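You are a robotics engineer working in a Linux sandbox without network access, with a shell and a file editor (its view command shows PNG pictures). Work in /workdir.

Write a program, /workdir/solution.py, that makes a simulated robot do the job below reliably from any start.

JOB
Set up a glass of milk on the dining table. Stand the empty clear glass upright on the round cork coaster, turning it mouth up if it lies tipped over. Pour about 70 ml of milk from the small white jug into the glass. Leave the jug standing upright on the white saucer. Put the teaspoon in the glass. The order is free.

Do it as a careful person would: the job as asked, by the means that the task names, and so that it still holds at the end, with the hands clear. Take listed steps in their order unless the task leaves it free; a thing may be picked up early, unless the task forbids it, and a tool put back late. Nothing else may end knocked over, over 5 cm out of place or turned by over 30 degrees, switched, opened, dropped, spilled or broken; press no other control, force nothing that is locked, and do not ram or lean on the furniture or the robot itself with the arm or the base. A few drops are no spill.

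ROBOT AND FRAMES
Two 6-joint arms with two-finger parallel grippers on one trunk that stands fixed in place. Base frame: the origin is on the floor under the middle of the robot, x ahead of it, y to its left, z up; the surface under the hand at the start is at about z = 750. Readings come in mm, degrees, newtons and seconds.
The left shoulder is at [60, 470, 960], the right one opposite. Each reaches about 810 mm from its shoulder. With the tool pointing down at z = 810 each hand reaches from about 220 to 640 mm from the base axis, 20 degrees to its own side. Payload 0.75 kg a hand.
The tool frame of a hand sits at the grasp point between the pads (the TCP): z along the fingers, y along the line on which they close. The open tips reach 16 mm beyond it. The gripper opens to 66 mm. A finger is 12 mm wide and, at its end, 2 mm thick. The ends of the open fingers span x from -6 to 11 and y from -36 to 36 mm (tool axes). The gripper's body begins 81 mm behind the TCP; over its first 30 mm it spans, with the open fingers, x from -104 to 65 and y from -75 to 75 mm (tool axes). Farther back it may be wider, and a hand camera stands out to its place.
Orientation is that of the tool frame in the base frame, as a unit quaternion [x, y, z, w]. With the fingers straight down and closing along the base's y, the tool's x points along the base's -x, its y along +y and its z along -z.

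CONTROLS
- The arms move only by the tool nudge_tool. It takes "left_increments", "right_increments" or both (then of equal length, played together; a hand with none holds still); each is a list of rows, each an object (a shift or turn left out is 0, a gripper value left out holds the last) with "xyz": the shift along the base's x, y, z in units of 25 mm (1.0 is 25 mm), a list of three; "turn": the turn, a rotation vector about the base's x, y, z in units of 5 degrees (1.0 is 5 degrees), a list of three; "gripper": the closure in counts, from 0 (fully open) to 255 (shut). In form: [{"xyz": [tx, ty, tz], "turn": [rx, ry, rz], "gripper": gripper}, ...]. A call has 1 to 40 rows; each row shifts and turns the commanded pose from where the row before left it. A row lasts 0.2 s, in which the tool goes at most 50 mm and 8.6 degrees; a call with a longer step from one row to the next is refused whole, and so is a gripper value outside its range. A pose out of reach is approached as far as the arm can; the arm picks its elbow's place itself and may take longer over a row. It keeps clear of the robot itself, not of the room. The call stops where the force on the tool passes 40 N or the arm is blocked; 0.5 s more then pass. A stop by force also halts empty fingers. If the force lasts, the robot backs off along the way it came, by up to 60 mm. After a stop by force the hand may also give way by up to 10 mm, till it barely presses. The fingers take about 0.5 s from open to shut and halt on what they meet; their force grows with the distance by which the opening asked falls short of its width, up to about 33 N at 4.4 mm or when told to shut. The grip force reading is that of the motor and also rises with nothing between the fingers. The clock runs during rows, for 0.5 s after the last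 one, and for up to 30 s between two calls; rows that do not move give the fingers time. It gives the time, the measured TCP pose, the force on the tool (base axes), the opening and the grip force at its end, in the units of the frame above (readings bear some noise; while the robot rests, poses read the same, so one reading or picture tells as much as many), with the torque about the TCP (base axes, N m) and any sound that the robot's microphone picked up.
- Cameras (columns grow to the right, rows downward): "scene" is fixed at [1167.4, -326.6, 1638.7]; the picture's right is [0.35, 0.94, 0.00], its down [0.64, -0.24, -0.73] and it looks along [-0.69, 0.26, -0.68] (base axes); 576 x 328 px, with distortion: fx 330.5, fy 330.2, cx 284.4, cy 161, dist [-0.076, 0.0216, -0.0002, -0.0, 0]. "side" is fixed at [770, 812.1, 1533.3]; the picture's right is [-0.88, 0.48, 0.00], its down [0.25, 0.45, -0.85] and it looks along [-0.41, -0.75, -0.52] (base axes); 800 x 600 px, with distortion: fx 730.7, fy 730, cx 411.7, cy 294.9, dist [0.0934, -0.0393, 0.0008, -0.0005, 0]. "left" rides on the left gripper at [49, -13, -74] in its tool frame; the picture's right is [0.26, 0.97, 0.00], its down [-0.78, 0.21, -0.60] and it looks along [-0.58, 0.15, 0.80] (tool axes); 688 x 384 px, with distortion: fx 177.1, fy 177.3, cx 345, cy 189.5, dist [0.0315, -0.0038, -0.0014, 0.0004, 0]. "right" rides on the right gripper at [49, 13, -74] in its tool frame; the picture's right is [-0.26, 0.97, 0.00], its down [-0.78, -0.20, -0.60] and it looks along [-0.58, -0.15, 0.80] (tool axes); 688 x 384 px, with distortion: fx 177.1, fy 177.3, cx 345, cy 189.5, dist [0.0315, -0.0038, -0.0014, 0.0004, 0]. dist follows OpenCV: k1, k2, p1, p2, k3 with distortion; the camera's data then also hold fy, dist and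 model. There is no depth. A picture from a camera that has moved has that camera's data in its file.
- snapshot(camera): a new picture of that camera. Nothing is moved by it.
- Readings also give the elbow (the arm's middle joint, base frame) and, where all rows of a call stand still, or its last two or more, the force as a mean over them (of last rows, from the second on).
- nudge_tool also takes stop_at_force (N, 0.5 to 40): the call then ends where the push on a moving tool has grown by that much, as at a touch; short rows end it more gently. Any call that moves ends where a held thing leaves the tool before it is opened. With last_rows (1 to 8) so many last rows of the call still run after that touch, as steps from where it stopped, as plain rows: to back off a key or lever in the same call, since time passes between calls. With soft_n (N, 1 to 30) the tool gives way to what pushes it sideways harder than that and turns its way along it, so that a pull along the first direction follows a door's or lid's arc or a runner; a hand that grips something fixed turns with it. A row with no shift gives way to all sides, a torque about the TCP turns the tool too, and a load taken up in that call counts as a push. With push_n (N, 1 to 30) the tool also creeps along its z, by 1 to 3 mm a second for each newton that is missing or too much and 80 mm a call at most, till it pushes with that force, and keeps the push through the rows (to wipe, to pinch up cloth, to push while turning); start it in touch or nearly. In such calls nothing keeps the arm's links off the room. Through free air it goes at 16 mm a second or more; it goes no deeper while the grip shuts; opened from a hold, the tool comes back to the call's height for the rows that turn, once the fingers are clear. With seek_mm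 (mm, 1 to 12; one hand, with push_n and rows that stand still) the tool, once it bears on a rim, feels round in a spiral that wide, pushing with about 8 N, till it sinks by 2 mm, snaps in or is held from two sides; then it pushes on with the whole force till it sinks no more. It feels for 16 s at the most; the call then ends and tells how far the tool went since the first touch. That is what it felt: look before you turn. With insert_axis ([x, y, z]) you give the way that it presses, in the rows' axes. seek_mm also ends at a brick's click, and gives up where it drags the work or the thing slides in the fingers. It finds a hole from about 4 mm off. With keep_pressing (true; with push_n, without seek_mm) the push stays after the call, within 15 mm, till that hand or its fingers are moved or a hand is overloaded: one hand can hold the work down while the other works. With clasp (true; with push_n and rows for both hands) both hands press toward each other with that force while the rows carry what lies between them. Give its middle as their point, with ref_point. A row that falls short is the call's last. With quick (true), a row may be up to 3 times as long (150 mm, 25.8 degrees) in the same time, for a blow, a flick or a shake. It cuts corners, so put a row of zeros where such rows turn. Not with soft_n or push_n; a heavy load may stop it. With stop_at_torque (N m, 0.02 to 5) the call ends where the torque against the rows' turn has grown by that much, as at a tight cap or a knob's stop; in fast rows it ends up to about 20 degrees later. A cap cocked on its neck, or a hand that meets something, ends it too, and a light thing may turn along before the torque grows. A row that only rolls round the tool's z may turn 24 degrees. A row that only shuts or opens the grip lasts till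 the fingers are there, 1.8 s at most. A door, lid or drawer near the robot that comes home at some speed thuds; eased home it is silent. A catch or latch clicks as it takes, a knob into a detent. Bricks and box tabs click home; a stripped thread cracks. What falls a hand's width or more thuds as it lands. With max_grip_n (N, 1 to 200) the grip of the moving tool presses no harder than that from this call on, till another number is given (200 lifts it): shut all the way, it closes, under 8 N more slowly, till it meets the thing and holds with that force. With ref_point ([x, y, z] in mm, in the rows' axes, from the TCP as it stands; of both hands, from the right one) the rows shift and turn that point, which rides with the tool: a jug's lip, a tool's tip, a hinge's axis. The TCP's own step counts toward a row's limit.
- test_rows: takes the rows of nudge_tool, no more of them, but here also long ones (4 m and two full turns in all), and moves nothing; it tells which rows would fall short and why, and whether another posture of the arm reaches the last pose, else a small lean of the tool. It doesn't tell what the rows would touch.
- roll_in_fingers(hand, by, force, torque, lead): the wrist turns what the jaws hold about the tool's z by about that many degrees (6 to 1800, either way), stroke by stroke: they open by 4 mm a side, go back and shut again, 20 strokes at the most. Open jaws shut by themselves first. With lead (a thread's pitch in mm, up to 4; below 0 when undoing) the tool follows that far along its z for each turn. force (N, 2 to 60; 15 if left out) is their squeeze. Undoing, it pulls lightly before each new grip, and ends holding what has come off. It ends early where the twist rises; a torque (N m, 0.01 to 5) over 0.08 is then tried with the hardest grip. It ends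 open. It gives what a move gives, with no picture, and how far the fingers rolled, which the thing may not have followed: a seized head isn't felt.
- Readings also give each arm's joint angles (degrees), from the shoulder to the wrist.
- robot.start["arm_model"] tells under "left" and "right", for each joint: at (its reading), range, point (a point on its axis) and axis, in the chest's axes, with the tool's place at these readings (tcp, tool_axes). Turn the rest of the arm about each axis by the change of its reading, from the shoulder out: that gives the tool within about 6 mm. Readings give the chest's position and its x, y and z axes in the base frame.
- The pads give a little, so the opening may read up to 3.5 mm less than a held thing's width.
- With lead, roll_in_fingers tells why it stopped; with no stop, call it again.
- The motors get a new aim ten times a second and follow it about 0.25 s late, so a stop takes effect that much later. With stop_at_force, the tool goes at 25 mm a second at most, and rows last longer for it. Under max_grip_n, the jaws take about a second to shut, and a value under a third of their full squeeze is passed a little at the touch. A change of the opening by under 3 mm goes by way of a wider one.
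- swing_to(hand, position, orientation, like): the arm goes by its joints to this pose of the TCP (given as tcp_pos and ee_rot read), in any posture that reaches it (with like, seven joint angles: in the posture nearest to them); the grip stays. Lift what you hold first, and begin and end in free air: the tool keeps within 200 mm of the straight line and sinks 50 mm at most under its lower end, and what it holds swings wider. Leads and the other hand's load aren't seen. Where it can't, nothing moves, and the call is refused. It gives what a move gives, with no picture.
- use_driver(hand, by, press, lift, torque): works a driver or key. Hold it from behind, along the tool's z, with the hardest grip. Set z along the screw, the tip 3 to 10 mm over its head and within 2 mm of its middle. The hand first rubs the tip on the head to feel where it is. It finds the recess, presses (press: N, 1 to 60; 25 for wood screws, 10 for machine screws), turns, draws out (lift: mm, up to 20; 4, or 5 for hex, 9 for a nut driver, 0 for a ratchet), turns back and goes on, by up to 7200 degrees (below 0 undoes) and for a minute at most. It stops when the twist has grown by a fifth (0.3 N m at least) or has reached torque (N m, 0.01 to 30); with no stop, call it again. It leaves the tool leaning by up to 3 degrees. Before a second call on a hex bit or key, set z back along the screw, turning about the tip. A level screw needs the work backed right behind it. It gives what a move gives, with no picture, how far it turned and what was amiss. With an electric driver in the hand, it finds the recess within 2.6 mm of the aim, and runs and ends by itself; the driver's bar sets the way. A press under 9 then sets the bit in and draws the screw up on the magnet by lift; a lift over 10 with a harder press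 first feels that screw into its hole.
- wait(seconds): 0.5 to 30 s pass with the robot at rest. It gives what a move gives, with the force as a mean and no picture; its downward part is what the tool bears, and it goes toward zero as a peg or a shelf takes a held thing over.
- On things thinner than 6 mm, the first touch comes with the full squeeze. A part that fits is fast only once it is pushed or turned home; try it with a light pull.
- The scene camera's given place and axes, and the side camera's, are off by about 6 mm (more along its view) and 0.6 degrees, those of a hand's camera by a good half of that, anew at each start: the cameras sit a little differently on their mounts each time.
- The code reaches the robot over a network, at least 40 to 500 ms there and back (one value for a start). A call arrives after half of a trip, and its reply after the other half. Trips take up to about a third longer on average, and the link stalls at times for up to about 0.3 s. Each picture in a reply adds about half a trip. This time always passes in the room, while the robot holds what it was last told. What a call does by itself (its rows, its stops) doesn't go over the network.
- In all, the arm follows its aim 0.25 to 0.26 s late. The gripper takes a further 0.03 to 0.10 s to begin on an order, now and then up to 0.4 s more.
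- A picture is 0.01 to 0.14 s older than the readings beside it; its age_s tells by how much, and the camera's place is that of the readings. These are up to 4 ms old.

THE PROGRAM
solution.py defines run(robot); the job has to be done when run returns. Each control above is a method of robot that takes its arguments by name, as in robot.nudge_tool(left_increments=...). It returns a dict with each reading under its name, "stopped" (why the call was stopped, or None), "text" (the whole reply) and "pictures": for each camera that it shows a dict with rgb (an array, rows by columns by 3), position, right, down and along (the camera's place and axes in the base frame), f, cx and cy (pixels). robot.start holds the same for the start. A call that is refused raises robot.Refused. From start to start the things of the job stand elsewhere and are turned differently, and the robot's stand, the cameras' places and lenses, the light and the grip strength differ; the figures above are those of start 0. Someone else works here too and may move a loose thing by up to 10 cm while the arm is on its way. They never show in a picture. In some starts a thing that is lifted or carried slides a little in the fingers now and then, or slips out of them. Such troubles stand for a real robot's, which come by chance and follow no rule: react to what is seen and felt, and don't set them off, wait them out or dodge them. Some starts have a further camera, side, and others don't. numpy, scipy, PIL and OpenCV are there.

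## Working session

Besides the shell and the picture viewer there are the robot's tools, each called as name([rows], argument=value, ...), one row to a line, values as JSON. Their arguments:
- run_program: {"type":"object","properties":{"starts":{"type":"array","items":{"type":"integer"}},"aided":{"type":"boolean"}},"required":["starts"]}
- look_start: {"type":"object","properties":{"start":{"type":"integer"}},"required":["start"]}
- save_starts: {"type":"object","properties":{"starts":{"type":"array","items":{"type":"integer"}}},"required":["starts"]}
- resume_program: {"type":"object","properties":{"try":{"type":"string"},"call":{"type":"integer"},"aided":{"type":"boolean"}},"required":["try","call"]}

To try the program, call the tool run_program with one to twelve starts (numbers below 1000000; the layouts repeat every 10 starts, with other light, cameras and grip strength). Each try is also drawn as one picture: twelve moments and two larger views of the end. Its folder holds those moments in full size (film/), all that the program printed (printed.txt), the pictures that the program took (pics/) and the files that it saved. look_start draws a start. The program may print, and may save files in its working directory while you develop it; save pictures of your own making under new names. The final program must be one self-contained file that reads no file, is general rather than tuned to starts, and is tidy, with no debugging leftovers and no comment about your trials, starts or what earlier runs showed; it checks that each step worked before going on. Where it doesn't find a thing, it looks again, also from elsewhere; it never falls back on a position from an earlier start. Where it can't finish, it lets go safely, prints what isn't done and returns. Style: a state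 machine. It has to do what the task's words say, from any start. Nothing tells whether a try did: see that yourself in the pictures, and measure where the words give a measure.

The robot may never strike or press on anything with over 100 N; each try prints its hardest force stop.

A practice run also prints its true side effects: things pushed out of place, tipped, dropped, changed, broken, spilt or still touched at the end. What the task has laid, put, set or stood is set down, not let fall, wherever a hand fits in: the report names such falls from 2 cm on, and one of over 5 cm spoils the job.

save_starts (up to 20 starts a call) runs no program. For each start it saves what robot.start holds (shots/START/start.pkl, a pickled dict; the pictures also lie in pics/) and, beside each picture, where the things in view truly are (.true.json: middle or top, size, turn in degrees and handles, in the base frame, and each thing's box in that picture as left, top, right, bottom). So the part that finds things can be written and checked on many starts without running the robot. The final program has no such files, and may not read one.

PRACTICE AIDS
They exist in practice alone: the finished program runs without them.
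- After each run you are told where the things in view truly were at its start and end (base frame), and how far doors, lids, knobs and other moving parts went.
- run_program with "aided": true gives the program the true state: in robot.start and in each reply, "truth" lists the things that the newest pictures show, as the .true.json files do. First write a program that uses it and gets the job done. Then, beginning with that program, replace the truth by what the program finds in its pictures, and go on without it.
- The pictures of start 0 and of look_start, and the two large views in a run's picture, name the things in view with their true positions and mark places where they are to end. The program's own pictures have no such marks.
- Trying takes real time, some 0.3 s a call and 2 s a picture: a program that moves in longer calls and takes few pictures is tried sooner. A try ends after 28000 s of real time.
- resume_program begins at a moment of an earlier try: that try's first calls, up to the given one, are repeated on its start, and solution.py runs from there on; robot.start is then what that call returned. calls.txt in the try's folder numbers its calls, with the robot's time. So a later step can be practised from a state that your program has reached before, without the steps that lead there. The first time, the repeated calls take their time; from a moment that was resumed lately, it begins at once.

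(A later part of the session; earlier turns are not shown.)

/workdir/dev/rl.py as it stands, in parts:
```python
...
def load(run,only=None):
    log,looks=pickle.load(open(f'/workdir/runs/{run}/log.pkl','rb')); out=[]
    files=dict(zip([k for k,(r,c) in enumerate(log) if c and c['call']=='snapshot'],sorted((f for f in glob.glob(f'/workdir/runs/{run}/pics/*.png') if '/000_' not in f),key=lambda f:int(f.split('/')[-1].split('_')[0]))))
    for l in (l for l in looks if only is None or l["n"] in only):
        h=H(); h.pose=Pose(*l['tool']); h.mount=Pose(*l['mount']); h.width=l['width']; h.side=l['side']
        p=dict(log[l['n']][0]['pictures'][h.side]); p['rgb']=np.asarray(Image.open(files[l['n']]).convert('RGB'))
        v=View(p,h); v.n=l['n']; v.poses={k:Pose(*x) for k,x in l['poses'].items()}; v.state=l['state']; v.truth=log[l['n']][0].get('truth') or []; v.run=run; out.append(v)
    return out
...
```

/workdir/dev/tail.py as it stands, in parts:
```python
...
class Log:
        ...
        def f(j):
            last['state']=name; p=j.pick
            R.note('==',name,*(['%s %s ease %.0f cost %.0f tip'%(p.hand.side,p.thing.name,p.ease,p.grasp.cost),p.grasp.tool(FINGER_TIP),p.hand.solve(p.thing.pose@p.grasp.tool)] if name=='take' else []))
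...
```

```bash
cd /workdir && p(){ grep -B$3 -A$4 -E "$2" runs/021_start$1/notes.txt | cut -c1-200; echo ------; }; p 100 "SHORT|TEST" 6 6; p 112 "STOP" 8 5; p 117 "STOP" 8 5
```

```text
[396 518s]    pressed: height 7.7 -> -1.2 in 4
[398 519s]   look l w7.0 0/0.0 tea t 49:0.76 teasp*r6 OUT(-4,1,-1 t1/12)
[400 522s]    force left 29 [45.7, 50.9, 0.0, 62.9, 18.9, 63.6, -82.8]
[403 524s]   look l w7.0 0/0.0 tea t 65:0.76 teasp*r6 OUT(-3,0,-2 t0/13)
[403 524s] == deliver
[403 524s]    goal dip glass 240 q [-55.2  39.   80.9  42.1  87.   50.9] reach 6
[404 527s]    SHORT right hand out of reach, approached as far as the arm can: row 7 (row 7: the arm can't take that pose from this posture; short by 8.0 mm and 2.0 degrees)
[405 529s] PRINT Setback: the right arm fell short.
[405 529s] == recover
[405 529s] == deliver
[406 531s]    goal dip glass 240 q [-55.2  39.   80.9  42.1  87.   50.9] reach 6
[409 539s]   look r w65.9 0/0.0 teasp*r6 OUT(-5,0,-1 t0/13)
[411 542s]   look l w7.2 2/0.6 coast 92:0.68(-1,-0,0) teasp*r6 OUT(-2,0,-0 t32/35) glass 133:0.60(-1,2,0)
------
[68 101s]   look r w4.3 1/0.2 sauce 135:1.00(-0,2,0) jug*r27 338:0.90(-1,-2,-0 t9/9) glass OUT(-4,-35,-2)
[71 104s]   look r w4.3 0/0.1 sauce 162:1.00(-0,2,0) jug*r27 336:0.89(-1,-2,-1 t9/9) glass OUT(-4,-35,-2)
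[71 104s] == deliver
[71 104s]    goal rest [ 440. -250.  750.] 120 q [ 29.8  25.   98.9   5.6  59.8 136.8] reach 27
[73 108s]   look r w3.3 0/0.1 sauce 84:1.00(-0,2,0) jug*r27 OUT(15,-11,25 t1/21)
[73 108s] == set_down
[76 111s]    force right 32 [29.9, 21.3, 0.0, 97.1, 5.9, 64.4, 137.1]
[77 112s]    force right 37 [30.0, 21.6, 0.0, 97.2, 5.8, 64.3, 137.0]
[78 113s] STOP stopped in row 1 (right hand): the force on the tool passed its limit at 40 N (the readings are from after the stop); the commanded pose is now the measured one [[2.9, -1.3, 4.5], [5.4,
[78 113s] PRINT Setback: the right arm was stopped: stopped in row 1 (right hand): the force on the tool passed its limit at 40 N (the readings are from after the stop); the commanded pose is now the 
[78 113s] == recover
[78 113s] == deliver
[78 113s]    goal rest [ 440. -250.  750.] 120 q [ 29.9  25.   99.    5.6  59.8 136.8] reach 27
[79 115s] STOP stopped in row 2 (right hand): the force on the tool passed its limit at 40 N (the readings are from after the stop); the commanded pose is now the measured one [[-3.4, 0.1, -2.0], [6.0
[79 115s] PRINT Setback: the right arm was stopped: stopped in row 2 (right hand): the force on the tool passed its limit at 40 N (the readings are from after the stop); the commanded pose is now the 
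[79 115s] == recover
[79 115s] == deliver
[79 115s]    goal rest [ 440. -250.  750.] 120 q [ 29.9  25.   99.    5.6  59.8 136.8] reach 27
[80 116s]    force right 37 [30.0, 22.9, 0.0, 96.4, 6.6, 64.0, 136.7]
------
[373 520s] == take right teaspoon ease 25 cost 3 tip [-34.6   0.    1.5] [ 42.7  49.4  70.8  20.7  48.6 120.6]
[376 531s]   look r w28.3 2/0.1 coast 26:1.00(2,1,0) tea t 103:0.73 teasp 124:0.80(-0,-0,0)
[378 534s]      settle left 2.7
[379 534s]   look r w19.2 1/0.1 coast 22:0.94(2,1,0) tea t 120:0.65 teasp 125:0.69(-0,-0,0) glass OUT(0,1,0)
[383 540s]   look r w19.2 1/0.0 teasp 175:0.75(-0,-0,0)
[391 549s]      settle left 2.9
[392 549s]   look r w19.2 0/0.0 teasp 189:0.70(-0,-0,0)
[400 558s]    pressed: height 5.8 -> -1.8 in 4
[401 559s] STOP stopped in row 1 (right hand): the force on the tool passed its limit at 40 N (the readings are from after the stop); the commanded pose is now the measured one [[2.6, 0.9, 2.8], [8.5,
[401 559s] PRINT Setback: the right arm was stopped: stopped in row 1 (right hand): the force on the tool passed its limit at 40 N (the readings are from after the stop); the commanded pose is now the
[401 559s] == recover
[403 564s] == take right teaspoon ease 25 cost 3 tip [-34.6   0.    1.5] [ 42.6  50.   69.7  20.5  49.3 121.1]
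[405 566s]   look r w9.8 2/0.1 coast 21:1.00(2,1,0) tea t 152:0.77 teasp 124:0.87(0,1,0) glass OUT(0,1,0)
[411 573s]   look r w20.2 0/0.1 coast 21:0.88(2,1,0) tea t 114:0.65 teasp 124:0.85(0,1,0) glass 33:0.21(-0,1,0)
------
```

```bash
cd /workdir && p(){ grep -B$3 -A$4 -E "$2" runs/021_start$1/notes.txt | cut -c1-170; echo ------; }; p 119 "not seen in the milk" 14 30; p 116 "STOP" 9 3
```

```text
[352 407s] == deliver
[352 407s]    goal dip glass 180 q [ -72.    46.4   75.2   76.2   62.2 -117. ] reach 6
[355 415s]   look r w66.0 1/0.2 coast 31:0.87(-7,1,0) teasp*r6 OUT(1,-2,7 t0/13) glass 115:0.42(-0,-0,0)
[357 418s]   look l w7.6 0/0.0 teasp*r6 OUT(-19,-27,35 t23/73)
[359 422s]   look l w7.6 0/0.0 teasp*r6 OUT(-45,-22,17 t48/105)
[361 425s]   look l w7.6 2/0.6 tea t 40:0.45 teasp*r6 OUT(-28,0,6 t65/93)
[361 425s] == dip
[363 426s]   look r w66.0 0/0.2 coast 31:0.87(-7,1,0) teasp*r6 OUT(-28,1,6 t65/93) glass 115:0.51(-0,-0,0)
[363 426s]    dark 0.000
[364 426s]   look l w7.6 1/0.1 tea t 35:0.63 teasp*r6 OUT(-29,0,6 t65/93)
[371 433s]   look r w66.0 0/0.1 coast 32:0.76(-7,1,0) teasp*r6 OUT(-32,1,5 t65/96) glass 110:0.41(-0,-0,0)
[377 439s] STOP stopped in row 1 (left hand): the held thing left the tool; the commanded pose is now the measured one [[0.8, -0.1, -0.7], [-11.0, -5.1, -0.6]]
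[378 439s]   look r w66.0 0/0.1 coast 32:0.76(-7,1,0) teasp*r6 OUT(-115,-6,66 t64/5) glass 101:0.52(-0,-0,0)
[378 439s]    dark 0.000
[378 439s] PRINT Setback: the teaspoon is not seen in the milk.
[378 439s] == recover
[380 444s] == seek
[384 460s]   look r w66.0 2/0.1 sauce 59:1.00(-9,1,0) coast 44:0.76(-7,1,0) tea t 49:0.68 glass 110:0.70(2,-0,0)
[386 463s]   look r w66.0 1/0.2 coast 33:0.68(-7,1,0) tea t 55:0.31 glass 109:0.37(-0,-0,0)
[388 465s]   look r w66.0 1/0.3 coast 35:0.89(-7,1,0) tea t 86:0.62 glass 102:0.59(-0,-0,0)
[390 468s]   look r w66.0 1/0.1 coast 24:0.89(-7,1,0) tea t 77:0.63 glass 105:0.39(-0,-0,0)
[390 468s] found 4 teasp [492. -15. 757.] y-180 t0;
[390 468s] == take left teaspoon ease 15 cost 16 tip [-10.9   1.3   7.8] [-45.2  56.3  60.7 -12.3  30.8 -38.2]
[393 480s]   look l w20.2 1/0.2 sauce 27:1.00(-9,2,0) tea t 63:0.57 teasp 121:0.94(0,-1,0)
[399 485s]   look l w20.2 0/0.1 sauce 19:1.00(-9,2,0) tea t 72:0.37 teasp 125:0.97(0,-1,0)
[402 489s]   look l w20.2 2/0.1 sauce 12:0.46(-9,1,0) tea t 30:0.61 teasp 167:0.83(1,-1,0)
[408 494s]   look l w20.2 0/0.1 tea t 23:0.55 teasp 181:0.84(1,-1,0)
[416 500s]    pressed: height 6.7 -> 1.1 in 4
[418 501s]   look l w2.0 0/0.0 tea t 29:0.78 teasp*r6 OUT(1,-5,-2 t1/59)
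[423 506s]   look l w1.9 1/0.0 tea t 42:0.85 teasp*r6 OUT(2,-4,-2 t0/60)
[423 506s] == deliver
[423 506s]    goal rest [490. 150. 750.] 120 q [-24.7  54.5  64.3 -36.1  66.2  49.9] reach 6
[425 510s]   look l w2.0 0/0.1 sauce 20:1.00(-9,1,0) jug 13:1.00(-0,-0,0) teasp*r6 OUT(0,-4,-1 t1/59)
[427 512s]   look l w1.9 4/0.3 coast 19:0.04(-6,1,0) teasp*r6 OUT(-2,-6,-5 t0/60) glass 139:0.55(-0,-0,0)
[427 512s] == set_down
[430 514s]   look l w1.9 1/0.2 coast OUT(-6,1,0) teasp*r6 OUT(-3,-5,-6 t0/61) glass 143:0.49(-0,-0,0)
[437 519s]   look l w1.9 2/0.1 coast 16:-0.14(-6,1,0) teasp*r6 OUT(-2,-5,-3 t1/61) glass 159:0.57(-0,-0,0)
[448 528s]    pressed: height 8.2 -> -0.1 in 5
[451 530s]   look l w19.9 2/0.3 coast 14:-0.30(-6,1,0) tea t 29:0.10 teasp 223:0.84(0,-1,0) glass 62:0.85(-0,-0,0)
[454 534s]   look l w19.9 1/0.2 coast 19:-0.03(-6,1,0) tea t 37:0.65 teasp 172:0.79(1,0,0) glass 101:0.68(-0,-0,0)
[454 534s] == take left teaspoon ease 25 cost 6 tip [-36.   -0.7   2.8] [ -42.3   49.9   68.8   12.4   51.5 -146.4]
[456 540s]   look l w19.9 3/0.4 coast 49:0.97(-6,1,0) teasp 109:0.83(1,0,0) glass 23:0.60(-0,-0,0)
[459 542s]   look l w19.9 1/0.1 coast 52:0.95(-6,1,0) teasp 109:0.81(1,0,0) glass 27:0.57(-0,-0,0)
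[462 546s]   look l w19.9 1/0.1 teasp 150:0.93(1,-0,0)
[469 552s]   look l w19.9 1/0.1 teasp 164:0.87(1,-0,0)
------
[462 642s]      settle left 2.6
[463 642s]   look l w19.6 1/0.1 coast 32:0.96(6,1,0) teasp 94:0.71(-1,3,0) glass 121:0.65(-0,0,0)
[467 648s]   look l w19.6 1/0.1 coast 28:0.91(6,1,0) teasp 189:0.42(-2,3,0)
[471 651s]   look l w19.6 1/0.0 coast 30:0.96(6,1,0) teasp 206:0.41(-2,3,0)
[476 657s]    pressed: height 5.9 -> -1.0 in 4
[478 659s]   look l w4.7 0/0.0 coast 15:0.83(6,1,0) teasp*r14 OUT(-3,2,-2 t1/18)
[481 662s]   look l w4.7 1/0.1 coast 27:0.95(6,1,0) teasp*r14 OUT(-2,2,0 t0/21)
[481 662s] == deliver
[481 662s]    goal rest [490. 150. 750.] 60 q [-29.4  50.2  69.3 -20.6  61.6 -79.4] reach 14
[482 666s] STOP stopped in row 6 (left hand): the held thing left the tool; the commanded pose is now the measured one [[2.1, 0.1, 0.5], [3.4, -0.6, 2.8]]
[482 666s] PRINT Setback: the left arm was stopped: stopped in row 6 (left hand): the held thing left the tool; the commanded pose is now the measured one.
[482 666s] == recover
[484 670s] == seek
--
[500 701s]   look l w19.4 0/0.0 coast 35:0.96(5,1,0) teasp 109:0.92(-1,1,0) glass 100:0.55(-0,0,0)
[503 705s]   look l w19.4 1/0.1 coast 22:1.00(5,1,0) teasp 159:0.93(-1,2,0)
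[510 712s]   look l w19.4 0/0.1 teasp 174:0.93(-1,2,0)
[515 717s]    pressed: height 6.8 -> -1.2 in 4
[517 718s]   look l w7.3 0/0.0 teasp*r4 OUT(0,2,-2 t0/2)
[522 723s]   look l w7.3 0/0.0 coast 13:1.00(5,1,0) teasp*r4 OUT(0,3,-3 t0/2)
[522 723s] == deliver
[522 723s]    goal dip glass 30 q [-40.7  49.4  72.8 -66.8  81.  -52.8] reach 4
[525 731s]   look r w65.6 2/0.1 coast 37:0.96(5,1,0) teasp*r4 OUT(0,2,-3 t0/2) glass 116:0.64(-0,0,0)
[526 735s] STOP stopped in row 12 (left hand): the held thing left the tool; the commanded pose is now the measured one [[-2.1, 0.5, 0.9], [-1.3, 0.6, -0.9]]
[526 735s] PRINT Setback: the left arm was stopped: stopped in row 12 (left hand): the held thing left the tool; the commanded pose is now the measured one.
[526 735s] == recover
[528 739s] == seek
------
```

```bash
cd /workdir && sed -n '/\[5[0-9] /,/\[13[0-9] /p' runs/021_start112/notes.txt | cut -c1-160 | sed -n '1,48p'; echo; for d in runs/01[3-9]_* runs/021_*; do [ -f $d/notes.txt ] && awk -v d=${d#runs/} '/== dip/{f=1;next} f&&/teasp\*/{match($0,/teasp\*[^)]*\)/); printf "%s %s; ", d, substr($0,RSTART+6,RLENGTH-6); f=0}' $d/notes.txt; done | sed 's/_start/:/g; s/ OUT//g'
```

```text
[50 83s]   look r w29.0 0/0.0 sauce 137:1.00(-1,2,0) jug 257:0.88(0,-2,0) glass 114:0.67(-3,-1,-1)
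[62 94s]   look r w29.0 0/0.0 sauce 106:1.00(-1,2,0) jug 280:0.90(-0,-2,0) glass 106:0.58(-3,-1,-1)
[68 101s]   look r w4.3 1/0.2 sauce 135:1.00(-0,2,0) jug*r27 338:0.90(-1,-2,-0 t9/9) glass OUT(-4,-35,-2)
[71 104s]   look r w4.3 0/0.1 sauce 162:1.00(-0,2,0) jug*r27 336:0.89(-1,-2,-1 t9/9) glass OUT(-4,-35,-2)
[71 104s] == deliver
[71 104s]    goal rest [ 440. -250.  750.] 120 q [ 29.8  25.   98.9   5.6  59.8 136.8] reach 27
[73 108s]   look r w3.3 0/0.1 sauce 84:1.00(-0,2,0) jug*r27 OUT(15,-11,25 t1/21)
[73 108s] == set_down
[76 111s]    force right 32 [29.9, 21.3, 0.0, 97.1, 5.9, 64.4, 137.1]
[77 112s]    force right 37 [30.0, 21.6, 0.0, 97.2, 5.8, 64.3, 137.0]
[78 113s] STOP stopped in row 1 (right hand): the force on the tool passed its limit at 40 N (the readings are from after the stop); the commanded pose is now t
[78 113s] PRINT Setback: the right arm was stopped: stopped in row 1 (right hand): the force on the tool passed its limit at 40 N (the readings are from after t
[78 113s] == recover
[78 113s] == deliver
[78 113s]    goal rest [ 440. -250.  750.] 120 q [ 29.9  25.   99.    5.6  59.8 136.8] reach 27
[79 115s] STOP stopped in row 2 (right hand): the force on the tool passed its limit at 40 N (the readings are from after the stop); the commanded pose is now t
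[79 115s] PRINT Setback: the right arm was stopped: stopped in row 2 (right hand): the force on the tool passed its limit at 40 N (the readings are from after t
[79 115s] == recover
[79 115s] == deliver
[79 115s]    goal rest [ 440. -250.  750.] 120 q [ 29.9  25.   99.    5.6  59.8 136.8] reach 27
[80 116s]    force right 37 [30.0, 22.9, 0.0, 96.4, 6.6, 64.0, 136.7]
[81 116s]   look r w2.9 0/0.0 sauce 74:1.00(-0,2,0) jug*r7 276:0.90(-0,-2,-0 t9/9)
[81 116s] == set_down
[85 120s]   look r w3.2 0/0.1 sauce 75:1.00(-0,2,0) jug*r8 313:0.92(-1,-2,-1 t6/6)
[88 123s]   look r w3.1 0/0.0 sauce 55:1.00(-0,2,0) jug*r8 316:0.92(-0,-1,-1 t0/1)
[95 130s]    pressed: height 9.2 -> -1.0 in 6
[97 132s]   look r w29.3 1/0.1 sauce 62:1.00(-0,3,0) jug 329:0.93(-0,-2,0)
[100 136s]   look r w29.3 0/0.0 sauce 54:1.00(-0,3,0) jug 237:0.82(-0,-2,0)
[100 136s] == take right glass ease 25 cost 0 tip [-36.6   0.   62. ] [  59.5   41.3  104.3 -104.2   56.4   54.4]
[102 145s]   look r w29.3 4/0.4 sauce 11:-0.30(0,2,0) tea t 50:0.40 glass 150:0.53(-3,-7,-2)
[105 148s]   look r w29.3 0/0.3 tea t 57:0.66 glass 233:0.59(-2,-5,-2)
[108 152s]   look r w29.3 1/0.2 tea t 33:0.25 glass 202:0.72(-2,-5,-2)
[113 157s]   look r w29.3 0/0.1 tea t 35:0.26 glass 219:0.60(-2,-6,-2)
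[119 164s]   look r w3.8 0/0.0 tea t 42:0.29 glass*r30 239:0.70(-2,-7,-1 t77/77)
[123 168s]   look r w3.7 1/0.0 tea t 48:0.32 glass*r30 232:0.73(-1,-7,-1 t73/73)
[123 168s] == deliver
[123 168s]    goal rest [ 390. -100.  750.] 90 q [42.9 31.9 88.7  5.6 58.3 42.3] reach 30
[125 172s]   look r w3.7 2/0.3 sauce 99:1.00(1,2,0) tea t 15:-0.30 teasp 126:0.81(-8,-4,0) glass*r30 290:0.61(-3,-4,-1 t53/53)
[127 175s]   look r w3.7 2/0.1 sauce 43:1.00(1,2,0) jug 271:0.99(-0,-2,0) teasp 91:0.99(-7,-1,0) glass*r29 299:0.69(-4,-3,1 t23/23)
[129 179s]   look r w3.7 0/0.2 jug 116:1.00(-0,-2,0) teasp 108:0.98(-6,-1,0) glass*r30 298:0.56(-3,-3,2 t1/1)
[129 179s] == set_down
[135 184s]   look r w3.7 0/0.0 jug 107:1.00(-0,-2,0) teasp 102:0.95(-6,-1,0) glass*r30 298:0.55(-2,-3,1 t0/0)

013:53  53:0.26(2,1,0 t67/65); 013:55  13:0.20(0,4,-2 t73/74); 013:56  26:0.30(-3,-0,-1 t71/95); 013:58  37:0.58(3,-6,0 t66/65); 014:54 r10 30:0.39(-0,1,1 t67/65); 014:61 r6 34:0.77(1,-1,2 t64/66); 014:69 r9 73:0.96(-2,-2,-1 t66/64); 015:45 r6(2,2,-1 t65/65); 015:47 r6(0,-5,-6 t72/75); 015:47 r5(2,3,-7 t72/94); 015:50 r6(1,-1,-4 t65/68); 015:52 r6(-3,-2,-2 t65/65); 015:58 r6(-3,-2,-0 t65/66); 015:63 r10(-0,4,-5 t65/69); 015:63 r10(-1,7,-4 t65/99); 016:48 r6(2,2,-3 t65/73); 016:57 r7(-4,-2,-1 t65/114); 016:70 r6(1,2,-1 t65/68); 016:71 r6(-0,-2,-3 t65/64); 016:73 r10(-3,1,-5 t65/65); 016:74 r6(-4,-1,0 t65/65); 016:75 r7(4,1,-1 t65/66); 016:79 r6(2,-1,1 t72/73); 017:72 r6(-5,0,-2 t65/64); 017:76 r7(-1,-1,-7 t65/66); 017:77 r6(1,-1,-1 t72/72); 017:78 r6(-3,-2,-2 t66/66); 017:80 r7(-2,2,-4 t65/65); 017:81 r6(-3,-2,-2 t65/64); 017:82 r10(-8,-2,-3 t72/72); 017:83 r7(2,4,-5 t65/69); 017:84 r7(-1,4,-4 t65/69); 017:85 r5(4,-1,-3 t65/92); 017:87 r6(-1,-1,1 t72/74); 017:89 r6(0,-0,-3 t65/66); 019:86 r4(1,-5,-2 t65/94); 019:88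 r4(-3,-3,-2 t65/65); 019:90 r6(-0,-2,-5 t65/68); 019:91 r6(1,-3,-7 t65/65); 019:92 r6(-4,-2,-0 t65/65); 019:93 r4(6,3,-3 t65/94); 019:94 r6(-3,-4,1 t65/64); 019:95 r7(2,-0,0 t65/67); 019:96 r4(-2,-7,-4 t65/94); 019:97 r7(-5,-1,-8 t72/74); 019:98 r6(-3,-0,-1 t65/67); 019:99 r6(0,-1,-2 t65/66); 021:100 r6(1,-1,0 t65/67); 021:107 r6(0,-2,-5 t72/75); 021:109 r6(1,-1,-1 t65/66); 021:112 r6(-4,-2,-0 t65/65); 021:113 r7(-2,2,-2 t65/68); 021:114 r6(-7,-2,1 t65/65); 021:115 r6(2,-0,-2 t65/65); 021:116 r5(-5,-5,6 t65/114); 021:117 r7(-3,-0,-7 t72/72); 021:118 r6(-1,0,-5 t65/65); 021:119 r6(-28,1,6 t65/93); 021:119 r4(1,-4,-3 t65/94); 021:120 r7(3,1,-4 t65/68); 
```

```bash
cd /workdir && cat > dev/t35.py <<'E'
import pickle,glob,re,numpy as np
np.set_printoptions(suppress=True,precision=0)
for d in sorted(glob.glob('/workdir/runs/019_*')+glob.glob('/workdir/runs/021_*')):
    L,_=pickle.load(open(d+'/log.pkl','rb')); side=thing=None; state=None
    for l in open(d+'/notes.txt'):
        m=re.match(r'\[(\d+) \d+s\] == (\w+)(?: (\w+) (\w+))?',l)
        if m:
            state=m[2]
            if state=='take': side,thing=m[3],m[4]
        m=re.match(r'\[(\d+) \d+s\]    pressed: height (\S+) -> (\S+) in (\d+)',l)
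        if m and state=='take':
            n,k=int(m[1]),int(m[4])
            F=[np.array(L[i][0][side+'_wrist_force']) for i in range(n-k,n+2)]
            print(d[-7:].replace('start',''),side[0],'q3 %.0f'%L[n][0][side+'_joint angles'][3],m[2],m[3],'Fz',' '.join('%.0f'%f[2] for f in F),'|F|',' '.join('%.0f'%np.linalg.norm(f) for f in F[-2:]),'w',L[n+1][0][side+'_gripper_width'])
E
python dev/t35.py
```

```text
86 l q3 61 6.0 -2.2 Fz 4 6 5 5 6 8 7 |F| 12 21 w 1.6
86 l q3 67 6.1 -0.5 Fz 3 4 4 7 10 7 |F| 15 9 w 1.5
88 l q3 59 6.7 -2.2 Fz 4 5 5 6 10 12 8 |F| 31 22 w 6.9
90 r q3 61 5.2 -0.8 Fz 3 4 4 5 7 7 |F| 7 11 w 5.6
90 l q3 92 5.9 -0.7 Fz 2 6 5 4 10 9 |F| 12 12 w 7.9
91 l q3 88 5.5 -1.7 Fz -8 3 6 6 5 7 |F| 10 9 w 8.0
92 l q3 72 5.9 -1.8 Fz -6 5 5 5 9 8 |F| 10 13 w 8.7
93 l q3 66 6.5 0.1 Fz -7 4 6 8 11 10 |F| 11 11 w 4.5
93 r q3 60 6.1 -1.7 Fz 3 4 4 5 8 5 |F| 10 5 w 1.4
94 l q3 72 6.3 -2.2 Fz 5 6 5 8 10 15 13 |F| 16 15 w 8.1
95 l q3 57 5.8 1.0 Fz 6 7 10 11 9 7 |F| 12 10 w 1.6
95 l q3 68 6.1 -0.5 Fz 4 4 6 5 9 8 |F| 9 16 w 8.1
95 l q3 58 8.0 0.2 Fz -6 5 4 6 10 10 |F| 10 10 w 7.0
96 l q3 61 5.3 -1.5 Fz 4 5 6 6 8 7 |F| 17 12 w 5.3
96 l q3 72 5.6 -1.8 Fz 3 4 4 5 8 7 |F| 16 8 w 1.4
97 l q3 52 5.8 -1.3 Fz 4 5 5 4 8 6 |F| 15 14 w 5.9
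97 r q3 70 6.0 -0.7 Fz 4 5 4 4 4 5 |F| 6 8 w 6.4
98 l q3 70 5.5 -0.5 Fz 5 5 6 11 14 14 |F| 15 15 w 7.7
99 l q3 61 6.5 -2.4 Fz 4 4 4 5 7 10 9 |F| 11 10 w 7.4
tart100 r q3 61 6.1 -1.3 Fz 4 6 5 6 9 8 |F| 16 19 w 5.7
tart100 l q3 63 7.7 -1.2 Fz -8 4 5 5 10 9 |F| 13 14 w 7.0
tart107 l q3 54 5.5 -1.1 Fz -8 3 6 8 8 6 |F| 17 20 w 5.5
tart107 r q3 70 5.6 -0.6 Fz -8 4 4 4 5 5 |F| 9 22 w 7.1
tart109 l q3 59 5.3 -2.7 Fz 3 5 4 6 9 13 13 |F| 21 14 w 7.6
tart112 l q3 72 6.3 -1.5 Fz -7 5 5 4 4 7 |F| 4 8 w 8.2
tart113 l q3 61 6.4 -0.7 Fz 6 6 5 5 8 7 |F| 16 12 w 4.3
tart113 l q3 64 7.1 -1.4 Fz 4 4 5 5 6 4 |F| 15 16 w 7.2
tart113 l q3 60 6.9 -1.0 Fz 2 4 4 7 10 10 |F| 22 15 w 4.1
tart113 l q3 59 6.3 -2.0 Fz 2 4 5 9 13 13 |F| 14 16 w 7.3
tart114 l q3 71 5.6 -1.3 Fz -6 4 4 5 6 6 |F| 8 6 w 7.8
tart115 l q3 50 5.5 -1.0 Fz 4 5 5 6 8 7 |F| 14 16 w 1.7
tart115 l q3 74 5.7 -2.5 Fz 5 5 6 9 12 15 15 |F| 16 18 w 8.1
tart116 l q3 62 5.9 -1.0 Fz 5 4 4 6 8 7 |F| 16 14 w 4.7
tart116 l q3 69 6.8 -1.2 Fz 3 5 5 6 10 8 |F| 12 13 w 7.3
tart116 l q3 59 6.2 -1.0 Fz -9 5 6 5 4 4 |F| 5 20 w 5.6
tart117 l q3 53 10.7 -1.3 Fz -7 5 5 5 9 10 |F| 19 26 w 5.3
tart117 r q3 69 5.8 -1.8 Fz -4 4 7 8 13 -0 |F| 23 12 w 9.8
tart117 r q3 68 6.2 -1.0 Fz 2 5 5 4 5 5 |F| 7 5 w 6.8
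tart118 l q3 71 5.4 0.7 Fz 4 4 8 11 15 13 |F| 21 18 w 7.6
tart119 l q3 60 6.4 -2.1 Fz 2 4 4 5 10 12 10 |F| 21 17 w 7.9
tart119 l q3 61 6.7 1.1 Fz -8 4 5 6 4 4 |F| 7 4 w 2.0
tart119 l q3 69 6.5 -1.6 Fz 4 5 5 7 9 8 |F| 13 12 w 1.2
tart120 r q3 62 7.0 -0.7 Fz -7 4 5 4 7 4 |F| 18 15 w 5.7
tart120 l q3 91 5.3 -1.4 Fz 6 6 6 6 11 13 |F| 11 13 w 6.8
```

```bash
cd /workdir && ls && cat mk.sh && wc -l src/*.py && ./mk.sh final && cmp final.py solution.py && cmp solution.py final_020.py && echo same
```

```text
dev
final.py
final_020.py
mk.sh
mont.py
pics
runs
shots
solution.py
src
src_v1
src_v2
src_v3
src_v4
src_v5
src_v6
start0
viz
#!/bin/bash
cd /workdir; cat src/[a-z]_*.py > final.py; if [ "$1" = final ]; then cp final.py solution.py; else cat final.py dev/tail.py $1 > solution.py; fi; python -c "import ast;ast.parse(open('solution.py').read())"
  140 src/a_base.py
  140 src/b_arm.py
   73 src/c_shapes.py
  167 src/d_view.py
  220 src/e_things.py
  208 src/f_belief.py
   93 src/g_search.py
  207 src/h_scene.py
  242 src/i_plan.py
   87 src/j_errands.py
  146 src/k_moves.py
  319 src/l_job.py
 2042 total
same
```

```bash
cd /workdir && cat src/l_job.py
```

```text
# ---------------------------------------------------------------- the job

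MILK_WANTED, MILK_MARGIN, MILK_PER_DEGREE, STEEPEST = 70.0, 8.0, 5.4, 88.0
MILK_FLOWING = MILK_WANTED + 3.0        # the level reads higher while the milk flows
SURVEY = ((300, 130, 1130, 22, 12), (380, 220, 1080, 30, 0), (300, 120, 1020, 30, 0), (460, 220, 1000, -30, 0),
          (480, 300, 1000, 60, 15), (300, 340, 1000, 60, 0))
SURVEY_SHIFTS = ((0, 0, 0, 0, 0), (40, -70, -20, -25, 12), (10, 120, -20, -50, 8))
EASES = ((14, 14), (14, 7), (10, 7), (7, 7), (14, 1), (7, 1), (1, 1))     # asked of a goal and of the pick for it
MOST_SETBACKS, MOST_PICKS, MOST_TRIES = 24, 22, 3
FAULTS = (Setback, ValueError, IndexError, cv2.error)       # a fit may also break down on a bad picture


class Job(Moves):
    """The state machine. Each state is a method that returns the next state, or None at the end."""

    def __init__(self, robot):
        super().__init__(robot)
        self.setbacks, self.picks, self.tries, self.rounds, self.inspected = 0, 0, 0, 0, False
        self.pick, self.goal = None, None
        self.tilted, self.dry_tilt = 0.0, 65.0      # the jug's steepest tilt so far, and that by which milk has to flow
        self.doubted = np.inf                       # the last unlikely reading of the milk

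    def run(self):
        state = self.calibrate
        while state:
            try:
                state = state()
            except FAULTS as fault:
                print(f'Setback: {fault}.')
                self.setbacks += 1
                state = self.recover if self.setbacks < MOST_SETBACKS else self.give_up

    @property
    def worker(self):
        return self.pick.hand

    def calibrate(self):
        """Finds each camera's place on its hand from the fingers, seen against the bright room."""
        for hand in self.scene.hands:
            for lean in (50, 65, 35):
                if hand.mount is hand.given_mount:
                    self.swing(hand, post(hand, 450, 470, 1170, 0, lean))
                    views = [hand.photograph(self.scene.belief)]
                    hand.grip(24)
                    views.append(hand.photograph(self.scene.belief))
                    hand.grip(FULL_OPENING)
                    mount, share = fit_mount(hand.mount, views)
                    hand.mount = mount if share > 0.65 else hand.mount
        return self.survey

    def survey(self):
        """Looks over the whole table from several places, and from other ones in each further round."""
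        scene, shift, views = self.scene, SURVEY_SHIFTS[self.rounds], []
        for hand in scene.hands:
            views += self.sweep(hand, [post(hand, *np.add(place, shift)) for place in SURVEY])
            if not scene.other(hand).aligned:
                scene.find(views, scene.landmarks)
        scene.find(views, scene.things)
        if scene.missing() and scene.holding():
            return self.put_down
        self.rounds += 1
        return self.decide

    def seek(self):
        """Looks round the places where the missing things were last seen."""
        scene = self.scene
        for thing in [thing for thing in scene.missing() if thing.place]:
            hand = min(scene.hands, key=lambda hand: (bool(hand.load), apart(hand.shoulder, thing.centre)))
            scene.find(self.sweep(hand, self.planner.viewpoints(hand, thing.centre)), [thing], 0.5)
        return self.survey if scene.missing() else self.decide

    def decide(self):
        """Chooses the next step."""
        scene = self.scene
        if scene.missing() or not scene.is_aligned():
            if self.rounds < len(SURVEY_SHIFTS):
                return self.seek if scene.is_aligned() else self.survey
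            print('Not found: ' + (', '.join(thing.name for thing in scene.missing()) or 'a landmark') + '.')
            return self.give_up
        self.rounds = 0
        if scene.holding():
            return self.deliver
        due = Errands(self.planner, 0).due()
        if not due:
            return self.finish if self.inspected else self.inspect
        for least, least_of_pick, thing, goals in self.options(due) if self.picks < MOST_PICKS else ():
            self.pick = self.planner.best_pick(thing, goals, least, least_of_pick)
            if self.pick:
                return self.take
        if not self.inspected:
            return self.inspect
        print('No way to go on was found.')
        return self.give_up

    def options(self, things):
        """The things' goals, from easy to hard. A stop on the way ranks the lower, the more a thing has made."""
        order = sorted(itertools.product(range(len(EASES)), (False, True), things),
                       key=lambda option: option[0] + option[1] * (0.5 + 2 * option[2].stops))
        errands = lru_cache(None)(lambda least, thing: Errands(self.planner, least).choices(thing))
        for level, stop, thing in order:
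            yield (*EASES[level], thing, errands(EASES[level][0], thing)[stop])

    def take(self):
        _, hand, thing, grasp = self.pick
        scene, stations = self.scene, partial(self.planner.approach, hand, thing, grasp)
        self.picks, self.tries, self.inspected = self.picks + 1, 0, False
        self.planner.tried.append(stations()[2])
        self.planner.blind = []
        self.park(scene.other(hand))
        self.swing(hand, stations()[0])
        self.watch(hand)
        hand.grip(thing.opening)
        self.glide(hand, stations()[0], 12.0, 3.0)
        self.watch(hand, thing)
        hand.way_out = stations()[:1]
        self.glide(hand, stations()[1], 10.0, 1.5)
        self.watch(hand, thing)
        self.glide(hand, stations()[1], 5.0, 1.2)
        hand.way_out = stations()[:2]
        self.reach_in(hand, thing, grasp)
        hand.grip(0)
        scene.attach(thing, hand, grasp)
        self.check_grip(hand)
        hand.way_out = []
        self.watch(hand)
        self.glide(hand, hand.target.shifted(CARRY_HEIGHT * UP), 5.0, 2.0)
        self.check_grip(hand)
        scene.belief.loosen(thing, thing.freedom(thing.pose, 2, 7))
        self.watch(hand)
        return self.deliver

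    def reach_in(self, hand, thing, grasp):
        """Goes the last way to a grasp: round a vessel's wall, or down to the table on both sides of the spoon."""
        at = thing.pose @ grasp.tool
        self.glide(hand, at.shifted(-(grasp.depth + 4) * at.R[:, 2]), 5.0, 1.0)
        self.watch(hand, thing)
        at = thing.pose @ grasp.tool
        if thing is self.scene.spoon:
            self.glide(hand, at.shifted(6 * UP), 3.0, 1.0)
            self.press_down(hand, lambda: hand.pose.p[2] - at.p[2], 4.0)
            return
        self.glide(hand, at, 4.0)
        if hand.pose.gap(at)[0] > 11:
            raise Setback(f'the fingers met the {thing.name} too early')
        hand.settle(1.0, 3)

    def deliver(self):
        """Chooses a goal for the thing as it lies in the fingers, and carries it there."""
        hand, thing, other = self.worker, self.worker.load, self.scene.other(self.worker)
        if thing.reach() < thing.secure or self.tries == MOST_TRIES:
            return self.put_down
        self.tries += 1
        self.park(other)
        self.goal = goal = self.choose_goal(hand, thing)
        if not goal:
            return self.put_down
        if goal.kind != 'rest':
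            self.look_on(other, goal)
        elif not goal.base and not (thing is self.scene.glass and thing.pose.tilt > 45):
            thing.stops += 1
        self.carry(hand, goal.poses[0])
        return {'rest': self.set_down, 'pour': self.pour, 'dip': self.dip}[goal.kind]

    def choose_goal(self, hand, thing):
        for least, _, _, goals in self.options([thing]):
            goal = self.planner.best_goal(hand, goals, least - RESERVE)
            if goal:
                return goal
        return None

    def put_down(self):
        """Takes the held thing to the nearest free place, so that it can be picked up anew."""
        hand = self.worker
        nearby = Errands(self.planner, 0).nearby(hand.load)
        found = (self.planner.best_goal(hand, goals, -4) for goals in nearby[int(hand.load.pose.tilt > 30):])
        self.goal = next(filter(None, found), nearby[0][0])
        self.carry(hand, self.goal.poses[0])
        return self.set_down

    def set_down(self):
        hand, goal = self.worker, self.goal
        thing = hand.load
        self.bring(hand, goal.poses[0], 6.0, 2.0)
        self.watch(hand, *[goal.base] * bool(goal.base))
        hand.way_out = [hand.target]
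        self.bring(hand, goal.poses[1].shifted(12 * UP))
        self.watch(hand)
        self.bring(hand, goal.poses[1].shifted(9 * UP), 3.0, 1.0)
        floor = goal.poses[1](thing.corners)[:, 2].min()
        self.press_down(hand, lambda: thing.pose(thing.corners)[:, 2].min() - floor, thing.give)
        if thing is self.scene.spoon:       # the fingertips need room to open above the table
            self.glide(hand, hand.pose.shifted(3 * UP))
        self.let_go(hand)
        self.scene.lay(thing, standing(thing.pose))
        self.watch(hand)
        self.withdraw(hand)
        if thing not in self.scene.look(hand)[1]:       # from above, a jug hardly stands out from the saucer
            self.scene.lose(thing)
        return self.decide

    def pour(self):
        """Tilts the jug step by step, while the other hand reads the level in the glass."""
        scene, hand, goal = self.scene, self.worker, self.goal
        observer = scene.other(hand)
        for tilt in POUR_TILTS[:3]:
            self.check_hold(hand, scene.jug.secure)
            self.bring(hand, goal.placed(pouring(goal.yaw, tilt)), 6.0, 2.0)
            hand.way_out.append(hand.target)
            self.watch_glass(observer)
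            self.watch(hand)
        while scene.milk < MILK_FLOWING - 1 and tilt < STEEPEST:
            self.check_hold(hand, scene.jug.secure - 3)
            step = max(0.55 * (MILK_FLOWING - scene.milk) / MILK_PER_DEGREE, self.tilted - 5 - tilt)
            tilt += np.clip(step, 0.7, 3.0)
            self.tilted = max(self.tilted, tilt)
            self.bring(hand, goal.placed(pouring(goal.yaw, tilt)), 3.0, 2.5)
            self.watch(hand)
            self.read_level(observer)
            if scene.milk < MILK_PER_DEGREE * (tilt - self.dry_tilt):
                self.dry_tilt += 5.0
                self.distrust(observer, 'too little milk is seen in the glass')
        scene.poured, scene.jug.stops, self.tries = True, 0, 0
        self.withdraw(hand)
        self.read_level(observer)
        scene.poured = scene.milk > MILK_WANTED - MILK_MARGIN or tilt >= STEEPEST
        self.watch(hand)
        return self.deliver

    def read_level(self, observer):
        """Reads the milk until it has stopped rising. A leap or a drop counts once a second lookout shows it too."""
        scene = self.scene
        for _ in range(6):
            self.robot.wait(seconds=2.0)
            reading = milk_in(scene.glass, self.watch_glass(observer))
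            rise = reading - scene.milk
            if not -16 < rise < 40 and abs(reading - self.doubted) > 10:
                self.doubted = reading
                self.distrust(observer, f'a reading of {reading:.0f} ml is unlikely')
            scene.milk = reading
            scene.glass.filled |= reading > 0
            if rise < 1.5 or reading > MILK_FLOWING + 2:
                return

    def dip(self):
        """Lowers the spoon until its bowl stands on the bottom of the glass, and lets it lean on the rim."""
        scene, hand, goal = self.scene, self.worker, self.goal
        spoon, observer = scene.spoon, scene.other(hand)
        self.bring(hand, goal.poses[0], 6.0, 2.0)
        before = dark_share(scene.glass, self.watch_glass(observer), scene.milk)
        self.watch(hand)
        self.bring(hand, goal.poses[0])
        hand.way_out = [hand.target]
        try:
            self.bring(hand, goal.poses[1].shifted(45 * UP))
            self.watch_glass(observer)
            self.bring(hand, goal.poses[1].shifted(8 * UP))
            self.press_down(hand, lambda: spoon.pose(SPOON_TIP)[2] - goal.poses[1](SPOON_TIP)[2], spoon.give, -5.0)
        except Setback:
            if self.is_gripping(hand):      # a spoon that has slipped out here may well stand in the glass
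                raise
        self.check_dipped(observer, before)
        self.let_go(hand)
        scene.lay(spoon, goal.placed(dipping(goal.yaw, SPOON_LEAN, GLASS_FLOOR)))
        spoon.place, spoon.base = scene.glass.pose.inverse() @ spoon.pose, scene.glass
        self.withdraw(hand)
        self.check_dipped(observer, before)
        return self.decide

    def check_dipped(self, observer, before):
        scene = self.scene
        if dark_share(scene.glass, self.watch_glass(observer), scene.milk) < before + 0.015:
            if not scene.spoon.holder:
                scene.lose(scene.spoon)
            self.distrust(observer, 'the teaspoon is not seen in the milk')

    def inspect(self):
        """Looks everything over once more before ending, so that whatever has moved is put right."""
        self.inspected = True
        return self.survey

    def recover(self):
        """Gives up a thing that has left the fingers, and backs out of where the hands are."""
        for hand in self.scene.hands:
            if hand.load and not self.is_gripping(hand):
                thing = hand.load
                hand.grip(thing.opening)
                hand.way_out = hand.way_out or [hand.pose.shifted(70 * UP)]
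                self.scene.lose(thing)
            self.withdraw(hand)
        return self.decide

    def give_up(self):
        """Backs out and sets down what is held."""
        for _ in range(3):
            with contextlib.suppress(*FAULTS):
                self.recover()
                if self.scene.holding():
                    self.put_down()
                    self.set_down()
        return self.finish

    def finish(self):
        """Draws the hands back and tells how things stand."""
        for hand in self.scene.hands * 2:
            with contextlib.suppress(*FAULTS):
                self.withdraw(hand)
                self.park(hand)
        scene = self.scene
        steps = {'the glass on the coaster': scene.glass_is_placed(),
                 f'about {MILK_WANTED:.0f} ml of milk in the glass': abs(scene.milk - MILK_WANTED) < 12,
                 'the jug on the saucer': scene.jug_is_placed(), 'the teaspoon in the glass': scene.spoon.base}
        left = [step for step, done in steps.items() if not done]
        print('Not done: ' + '; '.join(left) + '.' if left else 'Done.', f'The glass holds {scene.milk:.0f} ml.')


def run(robot):
    Job(robot).run()
```

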